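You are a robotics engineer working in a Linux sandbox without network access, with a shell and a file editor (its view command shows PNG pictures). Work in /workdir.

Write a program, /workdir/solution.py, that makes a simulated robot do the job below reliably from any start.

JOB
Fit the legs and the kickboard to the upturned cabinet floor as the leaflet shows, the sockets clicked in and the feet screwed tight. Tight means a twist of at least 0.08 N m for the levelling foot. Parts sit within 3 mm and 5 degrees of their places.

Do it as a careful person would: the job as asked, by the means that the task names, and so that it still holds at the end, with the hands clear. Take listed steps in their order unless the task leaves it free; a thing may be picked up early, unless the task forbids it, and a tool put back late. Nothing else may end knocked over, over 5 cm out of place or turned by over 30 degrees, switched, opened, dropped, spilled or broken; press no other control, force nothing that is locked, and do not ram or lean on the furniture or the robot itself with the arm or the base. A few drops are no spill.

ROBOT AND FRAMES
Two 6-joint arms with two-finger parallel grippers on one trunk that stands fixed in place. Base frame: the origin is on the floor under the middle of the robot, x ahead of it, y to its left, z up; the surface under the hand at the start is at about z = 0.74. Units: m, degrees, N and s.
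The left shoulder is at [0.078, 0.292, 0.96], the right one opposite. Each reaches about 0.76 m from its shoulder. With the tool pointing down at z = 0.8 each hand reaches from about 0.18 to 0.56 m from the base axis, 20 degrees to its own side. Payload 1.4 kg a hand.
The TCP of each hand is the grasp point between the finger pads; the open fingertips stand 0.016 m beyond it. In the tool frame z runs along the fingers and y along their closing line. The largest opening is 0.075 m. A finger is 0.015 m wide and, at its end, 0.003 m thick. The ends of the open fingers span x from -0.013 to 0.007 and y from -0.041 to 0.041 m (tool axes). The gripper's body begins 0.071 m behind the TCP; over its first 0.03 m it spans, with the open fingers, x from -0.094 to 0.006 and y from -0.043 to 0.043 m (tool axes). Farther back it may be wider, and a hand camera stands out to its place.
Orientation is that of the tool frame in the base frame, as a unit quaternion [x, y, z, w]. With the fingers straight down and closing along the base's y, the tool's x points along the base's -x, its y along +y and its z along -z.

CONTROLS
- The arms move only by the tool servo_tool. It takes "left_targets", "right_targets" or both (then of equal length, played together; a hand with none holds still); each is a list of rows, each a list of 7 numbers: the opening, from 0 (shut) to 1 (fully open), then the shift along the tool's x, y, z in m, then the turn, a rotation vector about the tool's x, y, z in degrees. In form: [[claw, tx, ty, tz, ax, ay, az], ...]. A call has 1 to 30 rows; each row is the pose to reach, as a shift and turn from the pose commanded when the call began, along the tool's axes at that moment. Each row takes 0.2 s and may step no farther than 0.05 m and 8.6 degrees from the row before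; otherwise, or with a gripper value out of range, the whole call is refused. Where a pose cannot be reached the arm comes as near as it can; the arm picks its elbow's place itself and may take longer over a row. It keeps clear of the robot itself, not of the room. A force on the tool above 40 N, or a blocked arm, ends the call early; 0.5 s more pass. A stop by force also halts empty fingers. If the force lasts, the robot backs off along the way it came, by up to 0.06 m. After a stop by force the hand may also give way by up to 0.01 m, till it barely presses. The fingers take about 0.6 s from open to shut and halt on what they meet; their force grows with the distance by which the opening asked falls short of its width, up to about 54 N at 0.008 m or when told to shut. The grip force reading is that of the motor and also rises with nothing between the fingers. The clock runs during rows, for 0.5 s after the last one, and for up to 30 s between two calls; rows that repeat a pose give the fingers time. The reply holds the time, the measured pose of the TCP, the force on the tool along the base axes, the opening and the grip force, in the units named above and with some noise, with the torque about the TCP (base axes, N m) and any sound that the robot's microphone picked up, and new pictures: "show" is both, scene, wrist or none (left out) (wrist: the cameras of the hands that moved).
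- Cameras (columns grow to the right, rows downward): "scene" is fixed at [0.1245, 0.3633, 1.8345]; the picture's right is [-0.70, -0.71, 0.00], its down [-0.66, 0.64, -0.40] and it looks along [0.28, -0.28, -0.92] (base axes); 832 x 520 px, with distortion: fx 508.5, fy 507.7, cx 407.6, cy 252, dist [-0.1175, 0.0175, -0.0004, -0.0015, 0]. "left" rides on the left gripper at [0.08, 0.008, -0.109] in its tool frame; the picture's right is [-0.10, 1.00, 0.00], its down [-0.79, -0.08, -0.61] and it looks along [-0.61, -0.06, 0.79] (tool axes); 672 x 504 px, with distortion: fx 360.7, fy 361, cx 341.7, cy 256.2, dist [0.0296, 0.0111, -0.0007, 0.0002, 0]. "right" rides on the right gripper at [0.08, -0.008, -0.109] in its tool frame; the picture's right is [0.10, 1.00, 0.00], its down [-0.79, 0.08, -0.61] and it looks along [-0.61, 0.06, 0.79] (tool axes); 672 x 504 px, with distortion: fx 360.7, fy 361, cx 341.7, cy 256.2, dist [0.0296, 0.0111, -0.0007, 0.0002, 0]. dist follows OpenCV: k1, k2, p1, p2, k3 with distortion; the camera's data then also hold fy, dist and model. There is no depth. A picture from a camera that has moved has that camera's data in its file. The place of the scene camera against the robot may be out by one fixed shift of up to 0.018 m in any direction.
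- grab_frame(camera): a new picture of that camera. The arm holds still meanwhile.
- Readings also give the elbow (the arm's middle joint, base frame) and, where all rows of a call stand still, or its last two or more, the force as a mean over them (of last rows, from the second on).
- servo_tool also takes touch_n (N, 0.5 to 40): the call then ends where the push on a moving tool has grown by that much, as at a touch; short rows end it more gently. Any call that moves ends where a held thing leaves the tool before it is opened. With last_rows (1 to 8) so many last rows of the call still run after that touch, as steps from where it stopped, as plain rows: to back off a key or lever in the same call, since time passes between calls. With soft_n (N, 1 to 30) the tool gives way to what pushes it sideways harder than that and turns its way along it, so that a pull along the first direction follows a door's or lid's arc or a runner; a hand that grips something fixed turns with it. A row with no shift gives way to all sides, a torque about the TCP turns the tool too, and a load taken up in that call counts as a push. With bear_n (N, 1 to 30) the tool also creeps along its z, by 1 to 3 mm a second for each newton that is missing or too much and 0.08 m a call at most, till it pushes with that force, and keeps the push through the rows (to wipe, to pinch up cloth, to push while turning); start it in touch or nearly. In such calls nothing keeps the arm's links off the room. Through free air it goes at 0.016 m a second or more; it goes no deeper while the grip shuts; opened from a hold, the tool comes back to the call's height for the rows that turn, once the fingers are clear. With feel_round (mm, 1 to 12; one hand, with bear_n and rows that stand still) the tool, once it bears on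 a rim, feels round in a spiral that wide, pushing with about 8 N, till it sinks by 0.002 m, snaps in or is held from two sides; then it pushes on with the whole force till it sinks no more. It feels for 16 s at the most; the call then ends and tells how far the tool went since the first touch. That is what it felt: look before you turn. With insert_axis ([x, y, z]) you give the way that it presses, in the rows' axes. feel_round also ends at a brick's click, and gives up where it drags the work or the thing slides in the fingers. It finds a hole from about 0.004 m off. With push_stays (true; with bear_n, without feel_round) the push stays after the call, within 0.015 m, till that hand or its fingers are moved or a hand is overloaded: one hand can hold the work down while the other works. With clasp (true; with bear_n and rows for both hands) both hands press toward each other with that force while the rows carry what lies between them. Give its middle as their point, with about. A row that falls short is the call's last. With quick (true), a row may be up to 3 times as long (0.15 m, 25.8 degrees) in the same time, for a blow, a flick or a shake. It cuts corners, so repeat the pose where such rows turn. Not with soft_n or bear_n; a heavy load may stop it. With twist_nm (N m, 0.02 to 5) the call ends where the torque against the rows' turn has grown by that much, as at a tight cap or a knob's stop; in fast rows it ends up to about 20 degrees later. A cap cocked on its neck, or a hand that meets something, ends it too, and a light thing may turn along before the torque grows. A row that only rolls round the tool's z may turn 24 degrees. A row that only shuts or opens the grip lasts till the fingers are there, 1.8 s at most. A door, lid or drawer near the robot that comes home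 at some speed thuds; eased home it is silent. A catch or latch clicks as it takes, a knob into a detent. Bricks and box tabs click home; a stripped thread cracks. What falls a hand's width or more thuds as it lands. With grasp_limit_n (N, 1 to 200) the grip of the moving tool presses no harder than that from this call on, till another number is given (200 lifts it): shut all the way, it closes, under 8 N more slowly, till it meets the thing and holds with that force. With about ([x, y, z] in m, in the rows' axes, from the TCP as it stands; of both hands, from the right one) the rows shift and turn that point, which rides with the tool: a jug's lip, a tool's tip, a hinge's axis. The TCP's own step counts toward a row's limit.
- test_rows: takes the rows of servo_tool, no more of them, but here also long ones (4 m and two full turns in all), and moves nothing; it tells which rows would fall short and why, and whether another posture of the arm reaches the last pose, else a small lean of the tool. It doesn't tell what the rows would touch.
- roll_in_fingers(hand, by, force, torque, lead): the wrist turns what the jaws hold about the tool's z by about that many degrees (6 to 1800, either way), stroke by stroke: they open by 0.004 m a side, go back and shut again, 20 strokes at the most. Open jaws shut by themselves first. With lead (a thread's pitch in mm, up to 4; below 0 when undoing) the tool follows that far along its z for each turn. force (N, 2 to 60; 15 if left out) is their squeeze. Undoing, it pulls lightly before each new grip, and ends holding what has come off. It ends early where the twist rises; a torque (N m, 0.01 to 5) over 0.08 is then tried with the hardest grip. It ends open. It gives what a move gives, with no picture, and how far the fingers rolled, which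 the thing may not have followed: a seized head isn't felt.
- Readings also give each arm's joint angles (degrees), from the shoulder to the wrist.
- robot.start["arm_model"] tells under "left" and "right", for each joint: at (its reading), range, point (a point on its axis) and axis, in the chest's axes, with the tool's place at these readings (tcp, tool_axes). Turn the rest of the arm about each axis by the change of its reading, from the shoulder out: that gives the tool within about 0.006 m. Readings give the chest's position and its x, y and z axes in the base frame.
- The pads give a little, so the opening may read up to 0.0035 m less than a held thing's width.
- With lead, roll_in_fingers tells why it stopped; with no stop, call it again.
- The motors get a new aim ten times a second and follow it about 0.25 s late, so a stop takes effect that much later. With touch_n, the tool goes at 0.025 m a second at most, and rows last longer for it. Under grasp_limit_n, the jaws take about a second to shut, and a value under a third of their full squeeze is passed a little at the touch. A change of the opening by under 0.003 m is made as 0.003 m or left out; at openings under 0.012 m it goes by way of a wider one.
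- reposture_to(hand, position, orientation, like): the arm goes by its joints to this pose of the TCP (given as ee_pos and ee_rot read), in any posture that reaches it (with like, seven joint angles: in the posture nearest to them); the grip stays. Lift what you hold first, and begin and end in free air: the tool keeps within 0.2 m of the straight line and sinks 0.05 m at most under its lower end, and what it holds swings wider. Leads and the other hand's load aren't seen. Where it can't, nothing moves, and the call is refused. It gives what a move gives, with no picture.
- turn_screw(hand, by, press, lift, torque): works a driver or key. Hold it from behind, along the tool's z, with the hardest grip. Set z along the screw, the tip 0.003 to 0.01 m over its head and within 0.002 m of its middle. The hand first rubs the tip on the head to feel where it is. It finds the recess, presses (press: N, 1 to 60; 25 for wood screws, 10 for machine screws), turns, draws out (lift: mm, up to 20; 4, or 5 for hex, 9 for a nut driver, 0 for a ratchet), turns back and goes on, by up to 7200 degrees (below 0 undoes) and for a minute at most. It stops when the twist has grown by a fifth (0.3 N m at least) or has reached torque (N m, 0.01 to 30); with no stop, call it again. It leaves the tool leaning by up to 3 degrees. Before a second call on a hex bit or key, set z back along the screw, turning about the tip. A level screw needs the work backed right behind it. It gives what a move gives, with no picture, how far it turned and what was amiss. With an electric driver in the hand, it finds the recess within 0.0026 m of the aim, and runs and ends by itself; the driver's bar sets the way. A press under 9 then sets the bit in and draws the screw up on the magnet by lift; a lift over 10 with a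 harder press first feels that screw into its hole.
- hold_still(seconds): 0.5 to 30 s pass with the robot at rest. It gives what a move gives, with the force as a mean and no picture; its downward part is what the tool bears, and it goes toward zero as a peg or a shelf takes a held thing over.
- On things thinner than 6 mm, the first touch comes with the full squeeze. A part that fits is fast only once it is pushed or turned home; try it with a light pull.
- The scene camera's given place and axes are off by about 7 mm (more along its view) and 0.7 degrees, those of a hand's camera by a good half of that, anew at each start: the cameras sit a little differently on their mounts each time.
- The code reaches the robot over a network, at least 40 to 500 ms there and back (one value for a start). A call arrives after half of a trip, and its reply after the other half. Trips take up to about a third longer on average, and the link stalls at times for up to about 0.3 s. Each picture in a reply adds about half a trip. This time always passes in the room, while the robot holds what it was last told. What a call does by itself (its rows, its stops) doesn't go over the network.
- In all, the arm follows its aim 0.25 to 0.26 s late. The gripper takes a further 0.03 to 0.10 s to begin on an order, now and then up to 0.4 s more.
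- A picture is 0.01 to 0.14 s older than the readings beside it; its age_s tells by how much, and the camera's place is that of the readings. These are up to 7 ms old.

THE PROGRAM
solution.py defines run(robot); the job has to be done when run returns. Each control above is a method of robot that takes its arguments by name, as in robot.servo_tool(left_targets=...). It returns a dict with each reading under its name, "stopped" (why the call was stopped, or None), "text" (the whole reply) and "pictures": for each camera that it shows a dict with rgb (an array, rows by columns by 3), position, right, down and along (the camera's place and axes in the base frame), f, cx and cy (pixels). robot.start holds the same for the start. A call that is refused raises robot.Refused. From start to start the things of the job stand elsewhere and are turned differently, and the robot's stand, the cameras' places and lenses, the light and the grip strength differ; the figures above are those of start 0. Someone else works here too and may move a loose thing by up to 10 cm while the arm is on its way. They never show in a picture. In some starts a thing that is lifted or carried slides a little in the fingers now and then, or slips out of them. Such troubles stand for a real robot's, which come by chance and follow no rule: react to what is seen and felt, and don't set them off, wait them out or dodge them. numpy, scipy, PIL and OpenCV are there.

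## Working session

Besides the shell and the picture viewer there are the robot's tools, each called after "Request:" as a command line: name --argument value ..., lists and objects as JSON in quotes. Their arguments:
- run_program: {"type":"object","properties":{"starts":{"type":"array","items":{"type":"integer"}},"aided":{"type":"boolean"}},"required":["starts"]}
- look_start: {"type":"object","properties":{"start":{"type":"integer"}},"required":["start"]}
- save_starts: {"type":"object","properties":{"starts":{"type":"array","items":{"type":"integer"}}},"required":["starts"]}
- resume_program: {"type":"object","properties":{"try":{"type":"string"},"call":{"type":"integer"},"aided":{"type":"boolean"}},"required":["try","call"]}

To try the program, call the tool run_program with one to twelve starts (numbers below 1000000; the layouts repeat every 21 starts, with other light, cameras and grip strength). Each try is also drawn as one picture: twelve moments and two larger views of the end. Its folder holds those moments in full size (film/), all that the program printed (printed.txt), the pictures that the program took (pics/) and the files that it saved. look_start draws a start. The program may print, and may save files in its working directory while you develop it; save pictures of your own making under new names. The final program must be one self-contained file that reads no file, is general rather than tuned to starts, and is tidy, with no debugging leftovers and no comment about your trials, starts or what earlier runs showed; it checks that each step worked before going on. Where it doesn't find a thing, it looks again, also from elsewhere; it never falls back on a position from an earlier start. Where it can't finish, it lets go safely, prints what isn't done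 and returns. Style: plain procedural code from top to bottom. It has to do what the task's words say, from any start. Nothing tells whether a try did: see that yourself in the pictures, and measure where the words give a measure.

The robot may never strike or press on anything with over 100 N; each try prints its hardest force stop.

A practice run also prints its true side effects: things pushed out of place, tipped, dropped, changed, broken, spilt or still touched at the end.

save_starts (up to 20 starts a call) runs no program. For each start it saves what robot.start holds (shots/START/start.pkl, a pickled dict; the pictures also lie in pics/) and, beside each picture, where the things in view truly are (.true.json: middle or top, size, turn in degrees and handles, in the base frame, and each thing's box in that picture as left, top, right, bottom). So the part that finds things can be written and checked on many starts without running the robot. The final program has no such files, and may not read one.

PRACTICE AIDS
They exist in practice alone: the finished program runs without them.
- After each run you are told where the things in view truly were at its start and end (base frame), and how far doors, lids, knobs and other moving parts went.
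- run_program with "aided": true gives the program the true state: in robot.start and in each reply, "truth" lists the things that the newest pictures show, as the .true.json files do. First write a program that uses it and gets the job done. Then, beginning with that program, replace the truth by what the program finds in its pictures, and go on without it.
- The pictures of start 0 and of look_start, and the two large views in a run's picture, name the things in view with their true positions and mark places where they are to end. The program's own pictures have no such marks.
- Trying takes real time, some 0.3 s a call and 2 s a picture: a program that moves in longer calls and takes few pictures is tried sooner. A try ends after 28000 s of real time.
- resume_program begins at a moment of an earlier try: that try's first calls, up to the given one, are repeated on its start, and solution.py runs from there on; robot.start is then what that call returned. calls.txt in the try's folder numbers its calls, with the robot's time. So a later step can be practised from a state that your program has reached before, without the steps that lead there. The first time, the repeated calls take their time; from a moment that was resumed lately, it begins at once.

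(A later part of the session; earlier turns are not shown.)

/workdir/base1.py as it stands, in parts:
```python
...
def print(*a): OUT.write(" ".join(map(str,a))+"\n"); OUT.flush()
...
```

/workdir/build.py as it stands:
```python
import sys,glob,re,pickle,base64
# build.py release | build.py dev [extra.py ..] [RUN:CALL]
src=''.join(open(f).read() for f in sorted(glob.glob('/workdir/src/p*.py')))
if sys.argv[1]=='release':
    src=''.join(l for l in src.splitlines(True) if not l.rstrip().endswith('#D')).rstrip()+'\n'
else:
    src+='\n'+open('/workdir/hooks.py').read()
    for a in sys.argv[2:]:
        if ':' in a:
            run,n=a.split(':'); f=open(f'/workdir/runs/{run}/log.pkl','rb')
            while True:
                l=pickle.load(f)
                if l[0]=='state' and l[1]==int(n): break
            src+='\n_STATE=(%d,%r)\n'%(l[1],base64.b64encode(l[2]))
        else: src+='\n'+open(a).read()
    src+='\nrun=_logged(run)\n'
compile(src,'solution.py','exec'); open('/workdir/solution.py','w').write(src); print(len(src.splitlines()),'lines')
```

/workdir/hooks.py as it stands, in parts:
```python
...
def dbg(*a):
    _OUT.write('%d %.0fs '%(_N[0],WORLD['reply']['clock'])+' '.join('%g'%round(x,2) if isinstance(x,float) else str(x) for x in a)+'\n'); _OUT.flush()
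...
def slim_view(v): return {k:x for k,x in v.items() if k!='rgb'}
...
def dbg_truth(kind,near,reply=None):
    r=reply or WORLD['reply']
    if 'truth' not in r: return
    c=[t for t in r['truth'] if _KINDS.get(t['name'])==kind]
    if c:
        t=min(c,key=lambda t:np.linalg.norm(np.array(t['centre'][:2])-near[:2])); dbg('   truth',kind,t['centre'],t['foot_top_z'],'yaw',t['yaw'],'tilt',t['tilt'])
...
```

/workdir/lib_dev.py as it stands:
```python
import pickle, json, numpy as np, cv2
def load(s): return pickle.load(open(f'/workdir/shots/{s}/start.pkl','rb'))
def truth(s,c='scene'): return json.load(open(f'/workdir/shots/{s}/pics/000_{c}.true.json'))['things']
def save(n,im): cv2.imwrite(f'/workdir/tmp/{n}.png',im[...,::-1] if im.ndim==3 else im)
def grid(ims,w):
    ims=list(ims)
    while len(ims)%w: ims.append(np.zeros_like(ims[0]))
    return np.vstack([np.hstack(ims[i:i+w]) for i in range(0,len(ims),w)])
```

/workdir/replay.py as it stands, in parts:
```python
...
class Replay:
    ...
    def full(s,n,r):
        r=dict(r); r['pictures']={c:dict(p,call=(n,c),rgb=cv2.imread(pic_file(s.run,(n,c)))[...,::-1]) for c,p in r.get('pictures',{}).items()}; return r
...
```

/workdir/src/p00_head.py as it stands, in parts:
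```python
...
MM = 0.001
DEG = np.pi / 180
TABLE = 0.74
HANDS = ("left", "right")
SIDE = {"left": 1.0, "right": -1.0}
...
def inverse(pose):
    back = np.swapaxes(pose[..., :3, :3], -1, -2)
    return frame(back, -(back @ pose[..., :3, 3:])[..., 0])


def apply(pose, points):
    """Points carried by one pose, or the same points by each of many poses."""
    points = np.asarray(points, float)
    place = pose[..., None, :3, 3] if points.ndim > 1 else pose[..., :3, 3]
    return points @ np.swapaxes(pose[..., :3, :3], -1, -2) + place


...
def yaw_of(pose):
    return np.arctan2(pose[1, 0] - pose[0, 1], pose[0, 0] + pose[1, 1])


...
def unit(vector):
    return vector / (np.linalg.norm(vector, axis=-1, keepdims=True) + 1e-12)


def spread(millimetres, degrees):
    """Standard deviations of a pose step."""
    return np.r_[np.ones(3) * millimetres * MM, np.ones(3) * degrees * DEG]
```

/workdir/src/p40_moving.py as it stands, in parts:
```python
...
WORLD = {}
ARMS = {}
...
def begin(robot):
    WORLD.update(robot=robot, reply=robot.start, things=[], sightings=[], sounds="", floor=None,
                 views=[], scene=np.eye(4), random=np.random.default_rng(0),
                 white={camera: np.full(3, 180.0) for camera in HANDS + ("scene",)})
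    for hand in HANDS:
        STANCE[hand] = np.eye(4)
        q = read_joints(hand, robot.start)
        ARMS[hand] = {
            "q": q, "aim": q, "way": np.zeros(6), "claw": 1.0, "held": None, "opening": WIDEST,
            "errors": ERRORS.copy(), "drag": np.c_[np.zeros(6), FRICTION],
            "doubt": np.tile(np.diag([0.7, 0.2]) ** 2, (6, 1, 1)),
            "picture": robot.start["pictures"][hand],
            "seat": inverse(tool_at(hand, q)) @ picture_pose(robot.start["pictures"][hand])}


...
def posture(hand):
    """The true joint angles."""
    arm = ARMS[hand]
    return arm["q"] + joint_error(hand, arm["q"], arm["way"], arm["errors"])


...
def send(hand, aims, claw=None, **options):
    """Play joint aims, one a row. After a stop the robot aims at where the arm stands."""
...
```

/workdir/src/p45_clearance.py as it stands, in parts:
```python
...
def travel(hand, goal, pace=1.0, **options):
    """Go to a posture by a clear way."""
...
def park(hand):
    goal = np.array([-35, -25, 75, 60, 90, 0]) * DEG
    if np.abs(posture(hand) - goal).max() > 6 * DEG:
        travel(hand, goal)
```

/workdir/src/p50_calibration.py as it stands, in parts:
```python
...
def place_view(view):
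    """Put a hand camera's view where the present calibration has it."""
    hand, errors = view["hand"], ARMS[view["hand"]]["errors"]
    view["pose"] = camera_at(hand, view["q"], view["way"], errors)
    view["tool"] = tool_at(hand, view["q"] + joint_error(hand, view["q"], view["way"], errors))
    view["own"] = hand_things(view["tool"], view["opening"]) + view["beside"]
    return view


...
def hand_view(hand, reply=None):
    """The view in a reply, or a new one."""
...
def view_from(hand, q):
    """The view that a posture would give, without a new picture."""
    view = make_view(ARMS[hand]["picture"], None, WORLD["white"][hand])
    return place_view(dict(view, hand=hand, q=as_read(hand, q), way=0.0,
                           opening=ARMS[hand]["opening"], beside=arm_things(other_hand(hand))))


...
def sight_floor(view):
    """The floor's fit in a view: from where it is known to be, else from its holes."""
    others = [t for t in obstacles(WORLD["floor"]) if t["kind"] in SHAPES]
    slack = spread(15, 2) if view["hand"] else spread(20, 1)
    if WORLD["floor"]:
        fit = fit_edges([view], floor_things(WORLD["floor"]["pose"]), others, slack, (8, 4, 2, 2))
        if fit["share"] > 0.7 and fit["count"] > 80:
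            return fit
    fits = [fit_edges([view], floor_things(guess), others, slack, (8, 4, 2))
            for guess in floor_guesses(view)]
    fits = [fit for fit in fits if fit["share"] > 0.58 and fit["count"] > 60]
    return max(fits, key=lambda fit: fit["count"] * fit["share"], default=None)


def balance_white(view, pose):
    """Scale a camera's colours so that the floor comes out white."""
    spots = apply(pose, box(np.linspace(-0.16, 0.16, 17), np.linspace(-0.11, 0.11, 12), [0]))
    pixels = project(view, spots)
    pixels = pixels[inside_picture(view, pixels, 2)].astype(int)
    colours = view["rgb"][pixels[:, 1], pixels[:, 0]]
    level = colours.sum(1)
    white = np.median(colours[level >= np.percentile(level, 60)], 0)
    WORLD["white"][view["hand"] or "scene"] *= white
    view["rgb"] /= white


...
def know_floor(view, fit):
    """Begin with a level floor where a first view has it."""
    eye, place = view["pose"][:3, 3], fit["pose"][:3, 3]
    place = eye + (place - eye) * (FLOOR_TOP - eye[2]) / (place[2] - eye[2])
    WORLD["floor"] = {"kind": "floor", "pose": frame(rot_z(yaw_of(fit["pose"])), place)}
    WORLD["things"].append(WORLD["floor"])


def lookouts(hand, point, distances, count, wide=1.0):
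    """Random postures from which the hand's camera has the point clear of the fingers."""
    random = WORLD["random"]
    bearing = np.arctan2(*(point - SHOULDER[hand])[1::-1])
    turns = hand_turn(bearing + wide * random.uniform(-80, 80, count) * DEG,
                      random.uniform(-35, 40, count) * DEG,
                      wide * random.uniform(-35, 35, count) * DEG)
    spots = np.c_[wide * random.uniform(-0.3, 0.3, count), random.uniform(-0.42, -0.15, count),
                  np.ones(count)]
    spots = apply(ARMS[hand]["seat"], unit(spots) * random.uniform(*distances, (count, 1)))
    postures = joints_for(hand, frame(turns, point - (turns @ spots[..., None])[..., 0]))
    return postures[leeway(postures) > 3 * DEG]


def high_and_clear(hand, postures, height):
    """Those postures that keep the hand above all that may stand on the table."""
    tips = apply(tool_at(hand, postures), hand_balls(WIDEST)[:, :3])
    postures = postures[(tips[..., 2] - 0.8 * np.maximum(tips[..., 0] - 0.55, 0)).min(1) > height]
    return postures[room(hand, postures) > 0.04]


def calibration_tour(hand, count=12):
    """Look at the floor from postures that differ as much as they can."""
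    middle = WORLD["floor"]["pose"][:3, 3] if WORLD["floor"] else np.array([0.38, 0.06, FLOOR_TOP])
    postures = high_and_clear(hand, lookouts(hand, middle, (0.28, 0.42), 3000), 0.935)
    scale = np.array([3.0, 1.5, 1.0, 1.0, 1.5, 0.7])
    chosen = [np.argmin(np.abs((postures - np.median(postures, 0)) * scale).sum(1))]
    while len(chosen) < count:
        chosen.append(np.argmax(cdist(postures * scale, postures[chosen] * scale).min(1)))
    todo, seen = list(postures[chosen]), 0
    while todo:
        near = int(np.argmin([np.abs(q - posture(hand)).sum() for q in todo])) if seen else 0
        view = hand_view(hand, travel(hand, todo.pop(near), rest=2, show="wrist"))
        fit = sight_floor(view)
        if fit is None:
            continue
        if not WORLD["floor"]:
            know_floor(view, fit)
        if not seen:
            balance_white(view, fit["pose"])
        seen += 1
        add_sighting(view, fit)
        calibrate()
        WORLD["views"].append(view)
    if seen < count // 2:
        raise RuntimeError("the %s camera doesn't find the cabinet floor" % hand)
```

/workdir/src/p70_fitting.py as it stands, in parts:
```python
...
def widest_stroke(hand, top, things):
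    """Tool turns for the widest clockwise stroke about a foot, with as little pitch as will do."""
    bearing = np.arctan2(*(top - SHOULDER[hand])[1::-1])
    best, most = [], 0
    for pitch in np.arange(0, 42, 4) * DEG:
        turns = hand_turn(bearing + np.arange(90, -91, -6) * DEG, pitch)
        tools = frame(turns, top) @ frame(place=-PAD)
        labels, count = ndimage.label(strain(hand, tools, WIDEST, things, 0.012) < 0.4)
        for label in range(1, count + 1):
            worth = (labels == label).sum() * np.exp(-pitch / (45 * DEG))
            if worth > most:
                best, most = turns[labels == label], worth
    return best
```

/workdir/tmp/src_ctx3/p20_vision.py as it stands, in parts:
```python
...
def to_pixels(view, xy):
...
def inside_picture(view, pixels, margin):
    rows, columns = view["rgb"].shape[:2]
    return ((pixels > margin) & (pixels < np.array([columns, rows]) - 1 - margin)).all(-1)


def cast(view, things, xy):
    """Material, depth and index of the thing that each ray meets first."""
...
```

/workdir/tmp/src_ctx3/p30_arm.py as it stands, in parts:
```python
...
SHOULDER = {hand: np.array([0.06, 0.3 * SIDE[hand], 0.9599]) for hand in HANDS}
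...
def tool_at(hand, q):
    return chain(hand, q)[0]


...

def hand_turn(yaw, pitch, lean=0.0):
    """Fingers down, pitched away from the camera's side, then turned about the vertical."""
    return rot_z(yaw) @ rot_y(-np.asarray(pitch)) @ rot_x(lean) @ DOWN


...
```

View /workdir/tmp/a.png

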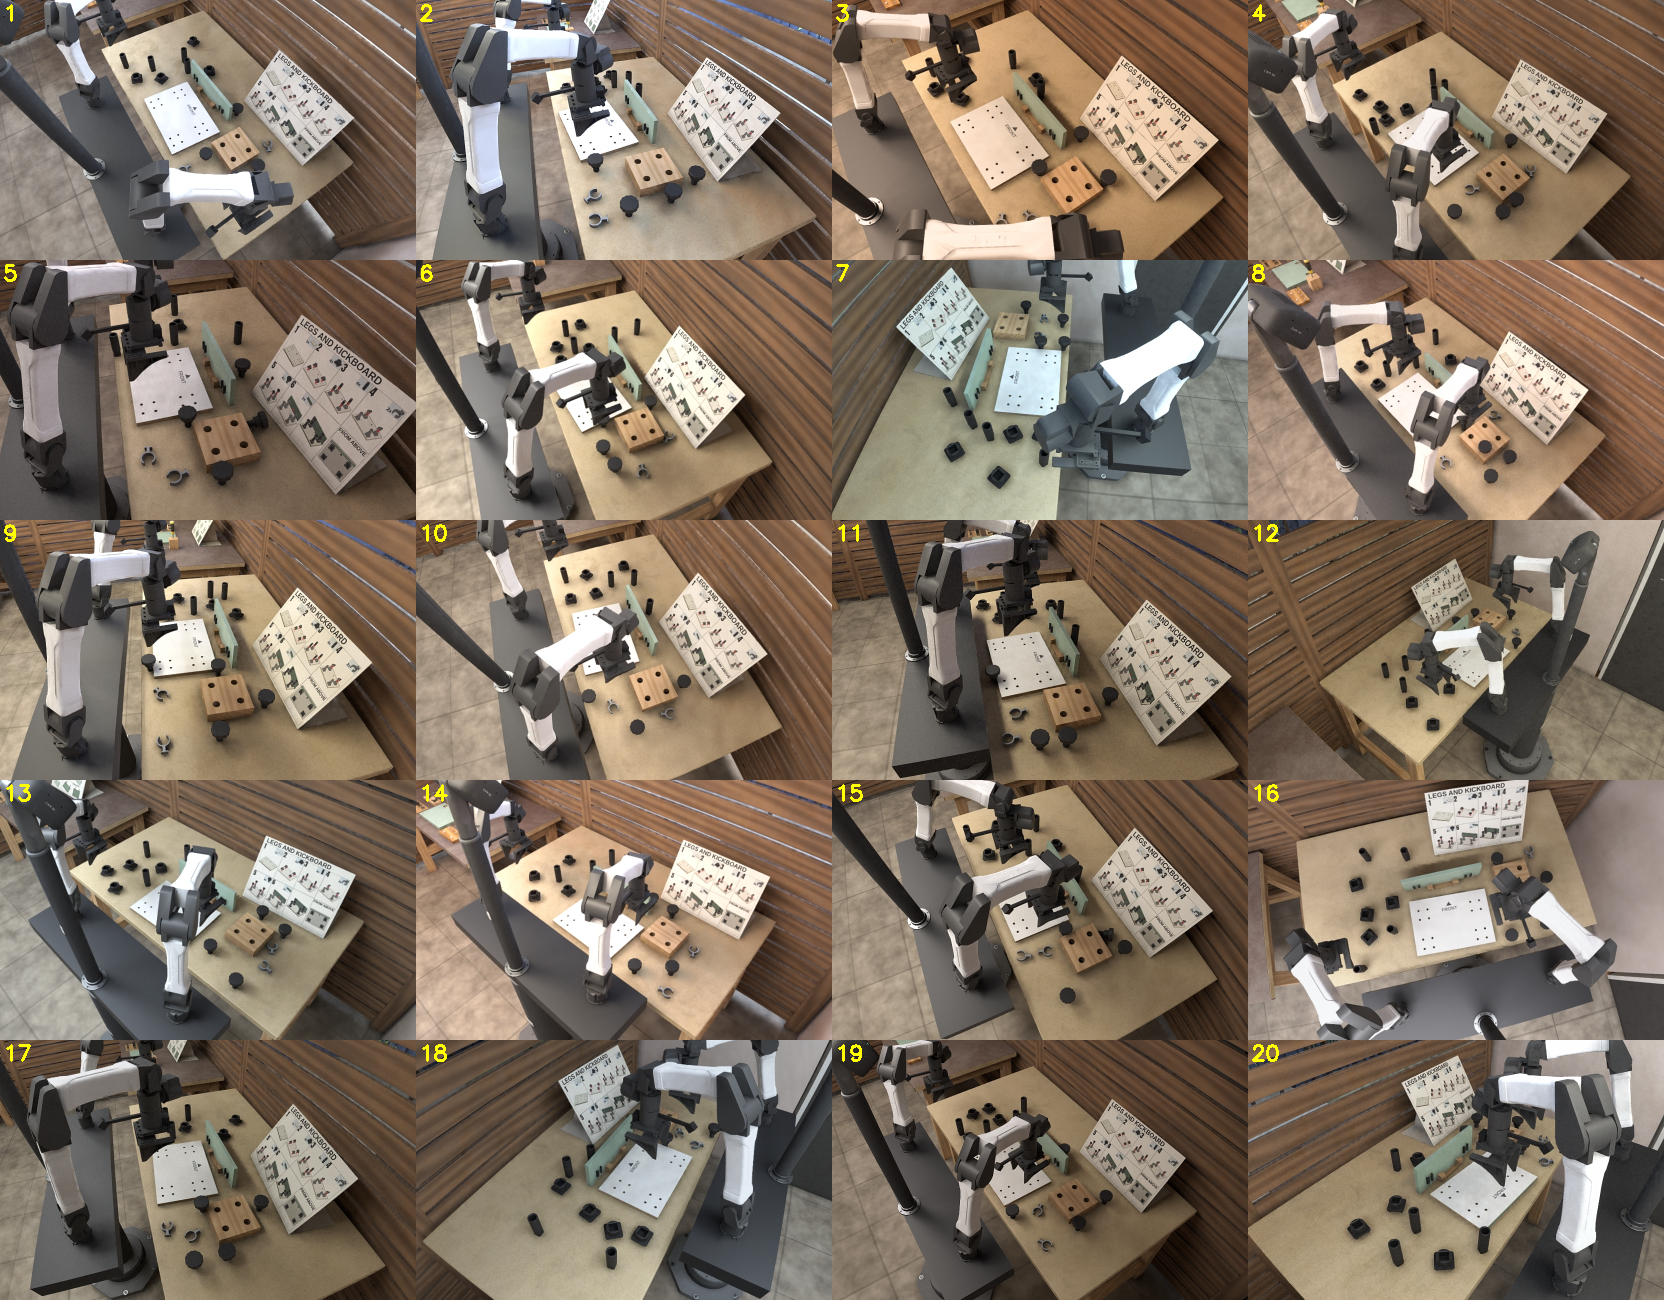

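```bash
cd /workdir; python3 - <<'E'
s=open('src/p50_calibration.py').read()
s=s.replace('''def lookouts(hand, point, distances, count, wide=1.0):
    """Random postures from which the hand's camera has the point clear of the fingers."""
    random = WORLD["random"]
    bearing = np.arctan2(*(point - SHOULDER[hand])[1::-1])
    turns = hand_turn(bearing + wide * random.uniform(-80, 80, count) * DEG,
                      random.uniform(-35, 40, count) * DEG,
                      wide * random.uniform(-35, 35, count) * DEG)
    spots = np.c_[wide * random.uniform(-0.3, 0.3, count), random.uniform(-0.42, -0.15, count),
                  np.ones(count)]
''','''def lookouts(hand, point, distances, count):
    """Random postures from which the camera has the point, or one each, clear of the fingers."""
    random = WORLD["random"]
    turns = hand_turn(bearing_of(hand, point) + random.uniform(-80, 80, count) * DEG,
                      random.uniform(-35, 70, count) * DEG, random.uniform(-35, 35, count) * DEG)
    spots = np.c_[random.uniform(-0.3, 0.3, count), random.uniform(-0.42, -0.15, count),
                  np.ones(count)]
''')
s=s.replace('''    postures = postures[(tips[..., 2] - 0.8 * np.maximum(tips[..., 0] - 0.55, 0)).min(1) > height]
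''','''    postures = postures[(tips[..., 2] - 0.8 * np.maximum(tips[..., 0] - 0.55, 0)).min(1) > height]
    postures = postures[postures[:, 2] > 38 * DEG]
''')
s=s.replace('spread(15, 2) if view["hand"] else spread(20, 1)','spread(15, 2)').replace('view["hand"] or "scene"','view["hand"]')
s=s.replace('''    slack = spread(15, 2)
''','').replace('others, slack, (8, 4','others, spread(15, 2), (8, 4')
s=s.replace('''    postures = high_and_clear(hand, lookouts(hand, middle, (0.28, 0.42), 3000), 0.935)
''','''    postures = high_and_clear(hand, lookouts(hand, middle, (0.28, 0.42), 4000), 0.935)
    postures = postures[tool_at(hand, postures)[:, 2, 2] < -np.cos(50 * DEG)]
''')
open('src/p50_calibration.py','w').write(s)
s=open('src/p30_arm.py').read()
s=s.replace('''def hand_turn(''','''def bearing_of(hand, point):
    away = point - SHOULDER[hand]
    return np.arctan2(away[..., 1], away[..., 0])


def hand_turn(''')
open('src/p30_arm.py','w').write(s)
s=open('src/p70_fitting.py').read()
s=s.replace('np.arctan2(*(top - SHOULDER[hand])[1::-1])','bearing_of(hand, top)')
open('src/p70_fitting.py','w').write(s)
s=open('src/p40_moving.py').read()
s=s.replace('''views=[], scene=np.eye(4), random=np.random.default_rng(0),
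                 white={camera: np.full(3, 180.0) for camera in HANDS + ("scene",)})''','''views=[], random=np.random.default_rng(0),
                 white={hand: np.full(3, 180.0) for hand in HANDS})''')
open('src/p40_moving.py','w').write(s)
E
cat > src/p55_survey.py <<'E'
# ---------------------------------------------------------------- finding the things on the table

AREA = np.array([(0.17, -0.6), (0.9, 0.7)])


def level_grid(low, high, step):
    """Points on the table between two corners, in rows along y."""
    xs, ys = (np.arange(a, b, step) for a, b in zip(low, high))
    return np.stack(np.meshgrid(xs, ys, [TABLE], indexing="ij"), -1)[:, :, 0]


def survey_postures(hand, count):
    """Postures whose pictures together show the hand's side of the table from several sides."""
    cells = level_grid(*AREA, 0.04).reshape(-1, 3)
    cells = cells[(SIDE[hand] * cells[:, 1] > -0.03) & (cells[:, 0] < 0.76 + cells[:, 1] + 0.1)
                  | (SIDE[hand] * cells[:, 1] > -0.03) & (cells[:, 0] < 0.72)]
    aims = cells[WORLD["random"].integers(len(cells), size=5000)]
    postures = high_and_clear(hand, lookouts(hand, aims, (0.28, 0.5), len(aims)), 0.935)
    cameras = tool_at(hand, postures) @ ARMS[hand]["seat"]
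    local = apply(inverse(cameras), cells)
    x, y = np.moveaxis(local[..., :2] / np.maximum(local[..., 2:], 0.01), -1, 0)
    rays = cells - cameras[:, None, :3, 3]
    worth = ((np.abs(x) < 0.8) & (y > -0.6) & (y < np.where(np.abs(x) > 0.5, 0.05, -0.13))
             ) * np.minimum(0.4 / np.linalg.norm(rays, axis=-1), 1) ** 2
    rays, chosen = unit(rays), []
    while len(chosen) < count:
        chosen.append(np.argmax(worth.sum(1)))
        apart = np.linalg.norm(rays - rays[chosen[-1]], axis=-1)
        worth = worth * (1 - np.sqrt(worth[chosen[-1]] / (worth.max(0) + 1e-9))
                         * np.clip(0.9 - apart, 0.45, 1))
    return list(postures[chosen])


def survey_tour(hand, count=10):
    todo, views = survey_postures(hand, count), []
    while todo:
        near = int(np.argmin([np.abs(q - posture(hand)).sum() for q in todo]))
        views.append(hand_view(hand, travel(hand, todo.pop(near), claw=1.0, rest=2, show="wrist")))
    return views


E
cat > exp8.py <<'E'
def run(robot):
    begin(robot)
    for h in HANDS:
        v=hand_view(h,robot.start); fit=sight_floor(v)
        if fit and not WORLD['floor']: know_floor(v,fit)
    for h in HANDS: park(h)
    for h in HANDS:
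        calibration_tour(h); WORLD['views']+=survey_tour(h); park(h)
    _pk.dump(('views',_N[0],[slim_view(place_view(v)) for v in WORLD['views']]),_LOG)
    send('left',np.array([ARMS['left']['aim']]),show='scene')
    dbg('floor',WORLD['floor']['pose'][:3,3]/MM,yaw_of(WORLD['floor']['pose'])/DEG); dbg_truth('floor',np.zeros(2),robot.start)
E
cat > tmp/c2.py <<'E'
import sys; sys.path.insert(0,'/workdir')
from dev import *
import time
class R: pass
r=R(); r.start=load(3); begin(r)
ims=[]
for h in HANDS:
    for o in HANDS: ARMS[o]['q']=np.array([-35, -25, 75, 60, 90, 0]) * DEG
    t=time.time(); qs=survey_postures(h,10); print(time.time()-t); print(np.array(qs)/DEG)
    g=level_grid(*AREA,.01); n=np.zeros(g.shape[:2])
    for q in qs:
        v=view_from(h,q); L=apply(inverse(v['pose']),g.reshape(-1,3)); xy=L[:,:2]/np.maximum(L[:,2:],.01)
        n+=(inside_picture(v,to_pixels(v,xy),3)&(np.abs(xy).max(1)<1.2)&(cast(v,v['own'],xy)[2]<0)).reshape(n.shape)
    print('\n'.join(''.join('%d'%min(x,9) for x in row[::-2]) for row in n[::-4]))
E
python3 tmp/c2.py
```

```text
0.040448904037475586
[[-44.84 -19.21 127.92  67.82  55.   -76.34]
 [ 48.16  -4.18 109.81  72.42 116.3  109.67]
 [-11.73  25.79  72.03  65.74 109.74  79.93]
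 [-15.27  31.97  69.43  67.43  58.31 -90.11]
 [ -2.7  -16.76 125.5   51.56 121.41  47.15]
 [-32.69 -25.8  124.1   65.87  76.73  25.64]
 [ 34.62  22.29  80.75  65.6   88.84 -59.27]
 [-48.3   34.18  59.15  73.85  63.48 -85.87]
 [-54.72 -12.08 119.46  80.94  72.6  -85.32]
 [-27.24  31.37  68.84  61.63  60.96   3.39]]
55444555655455565556666555667766555555543333443344444444444332211
55554466756545565556666556677766555553334444444444444444432211111
55555456777545556556666566777766654444445554444444444443211111111
45555565677755555556666667777765544455544444444444444211111111111
55666666767755655456665667776665665444444444444444421111111111111
66566677787755665556666676666666554444444444444431111111111111112
66666677788875666656675666665565555444444444442111111111123333333
66666677788885566666666655555565555445555554222222223333333333333
55666677788886666666666666666766666555555322222333333333333444333
45555677788887665556666666666666665555532344444444444444444444333
44455567788876555567666666655666654444333333334444444444444443344
33344566677776655656666666556666555444333333333333333332333322222
22333355666776654556666665556665544444444333222223333333333222222
22222244555555555556666555556654333333333344333333333333332222222
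22222234446654455555443444454333333444444444444333333333332222222
33444455554333333344333333434444444444333344444444433333322222222
44444445333333333332233333233344444444433333333344444433221111111
44444322223333333222222332223333334444444333333222222222211111111
44332222222223332222222111222233333323333322222222222222211110000
0.034439802169799805
[[  49.83  -21.67  127.63   58.37  117.61   55.98]
 [ -31.57  -22.47  125.95   66.86   70.4   -68.9 ]
 [  57.8    18.17   83.72   78.24  127.45  110.68]
 [ -26.88    3.49  102.72   56.02   95.31   72.2 ]
 [   2.58   16.71   91.2    62.42   60.59  -80.92]
 [  -4.71    1.67   99.78   74.49   90.99   55.85]
 [  -7.25    3.1   101.71   80.11   63.4    49.45]
 [ -45.57   -3.22  117.03   42.01   62.55  -43.11]
 [ -68.85  -17.19  120.43   66.89   69.75 -100.65]
 [   0.03   36.35   55.94   69.29   81.28   18.93]]
00001111111222333344444555555666666666775665555666777666644333233
00000001111112233333444455555677677777777666644666777766443333234
00000000001111112333334445555677877777887776655566777775433333566
11000000000001111123333334555788888777888877566666777765334556666
11111111100000011112233333355788888877888887766666777676445566667
11111111111111110011222233345777888887788888776666777765546666777
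11111111111111111111122222344466778888788898777666777755666777776
11111111111111111111111234444445667788888998777766788766688777755
11111111111111111111111123344444455566688998777787888767787666656
11111111111111111111111111333344445555667887677888788877788767766
22222221111111111111111111123333444455555778777777777777777777766
22212222222222111111111111112333333444555557677777777777777777766
22222222233333333222221111111123333333455555666777777777877776655
22222222222222333333333333333333344333333555555567766665666655333
22222222222222222223333333332333445555555566544555555555664433333
22222222222222222111111112233333333344444444555555555555554444444
11111221111111111111111122222233333333444444434444555545444433333
00000000000000001111122222222222222333344433333333343333444444432
00000000000000000001111111122222222222211333333333223333333332222
```

```bash
cd /workdir; python3 build.py dev exp8.py && timeout 500 python3 fake.py 3 && cat tmp/fake3/out.txt | tail -5 | cut -c1-200
```

```text
1771 lines
67 166s floor [429.88  80.89 756.  ] -89.86
67 166s    truth floor [0.43, 0.08, 0.756] [np.float64(0.756), 0] yaw -90 tilt 0
67 166s STATE 
cpu 5 s
```

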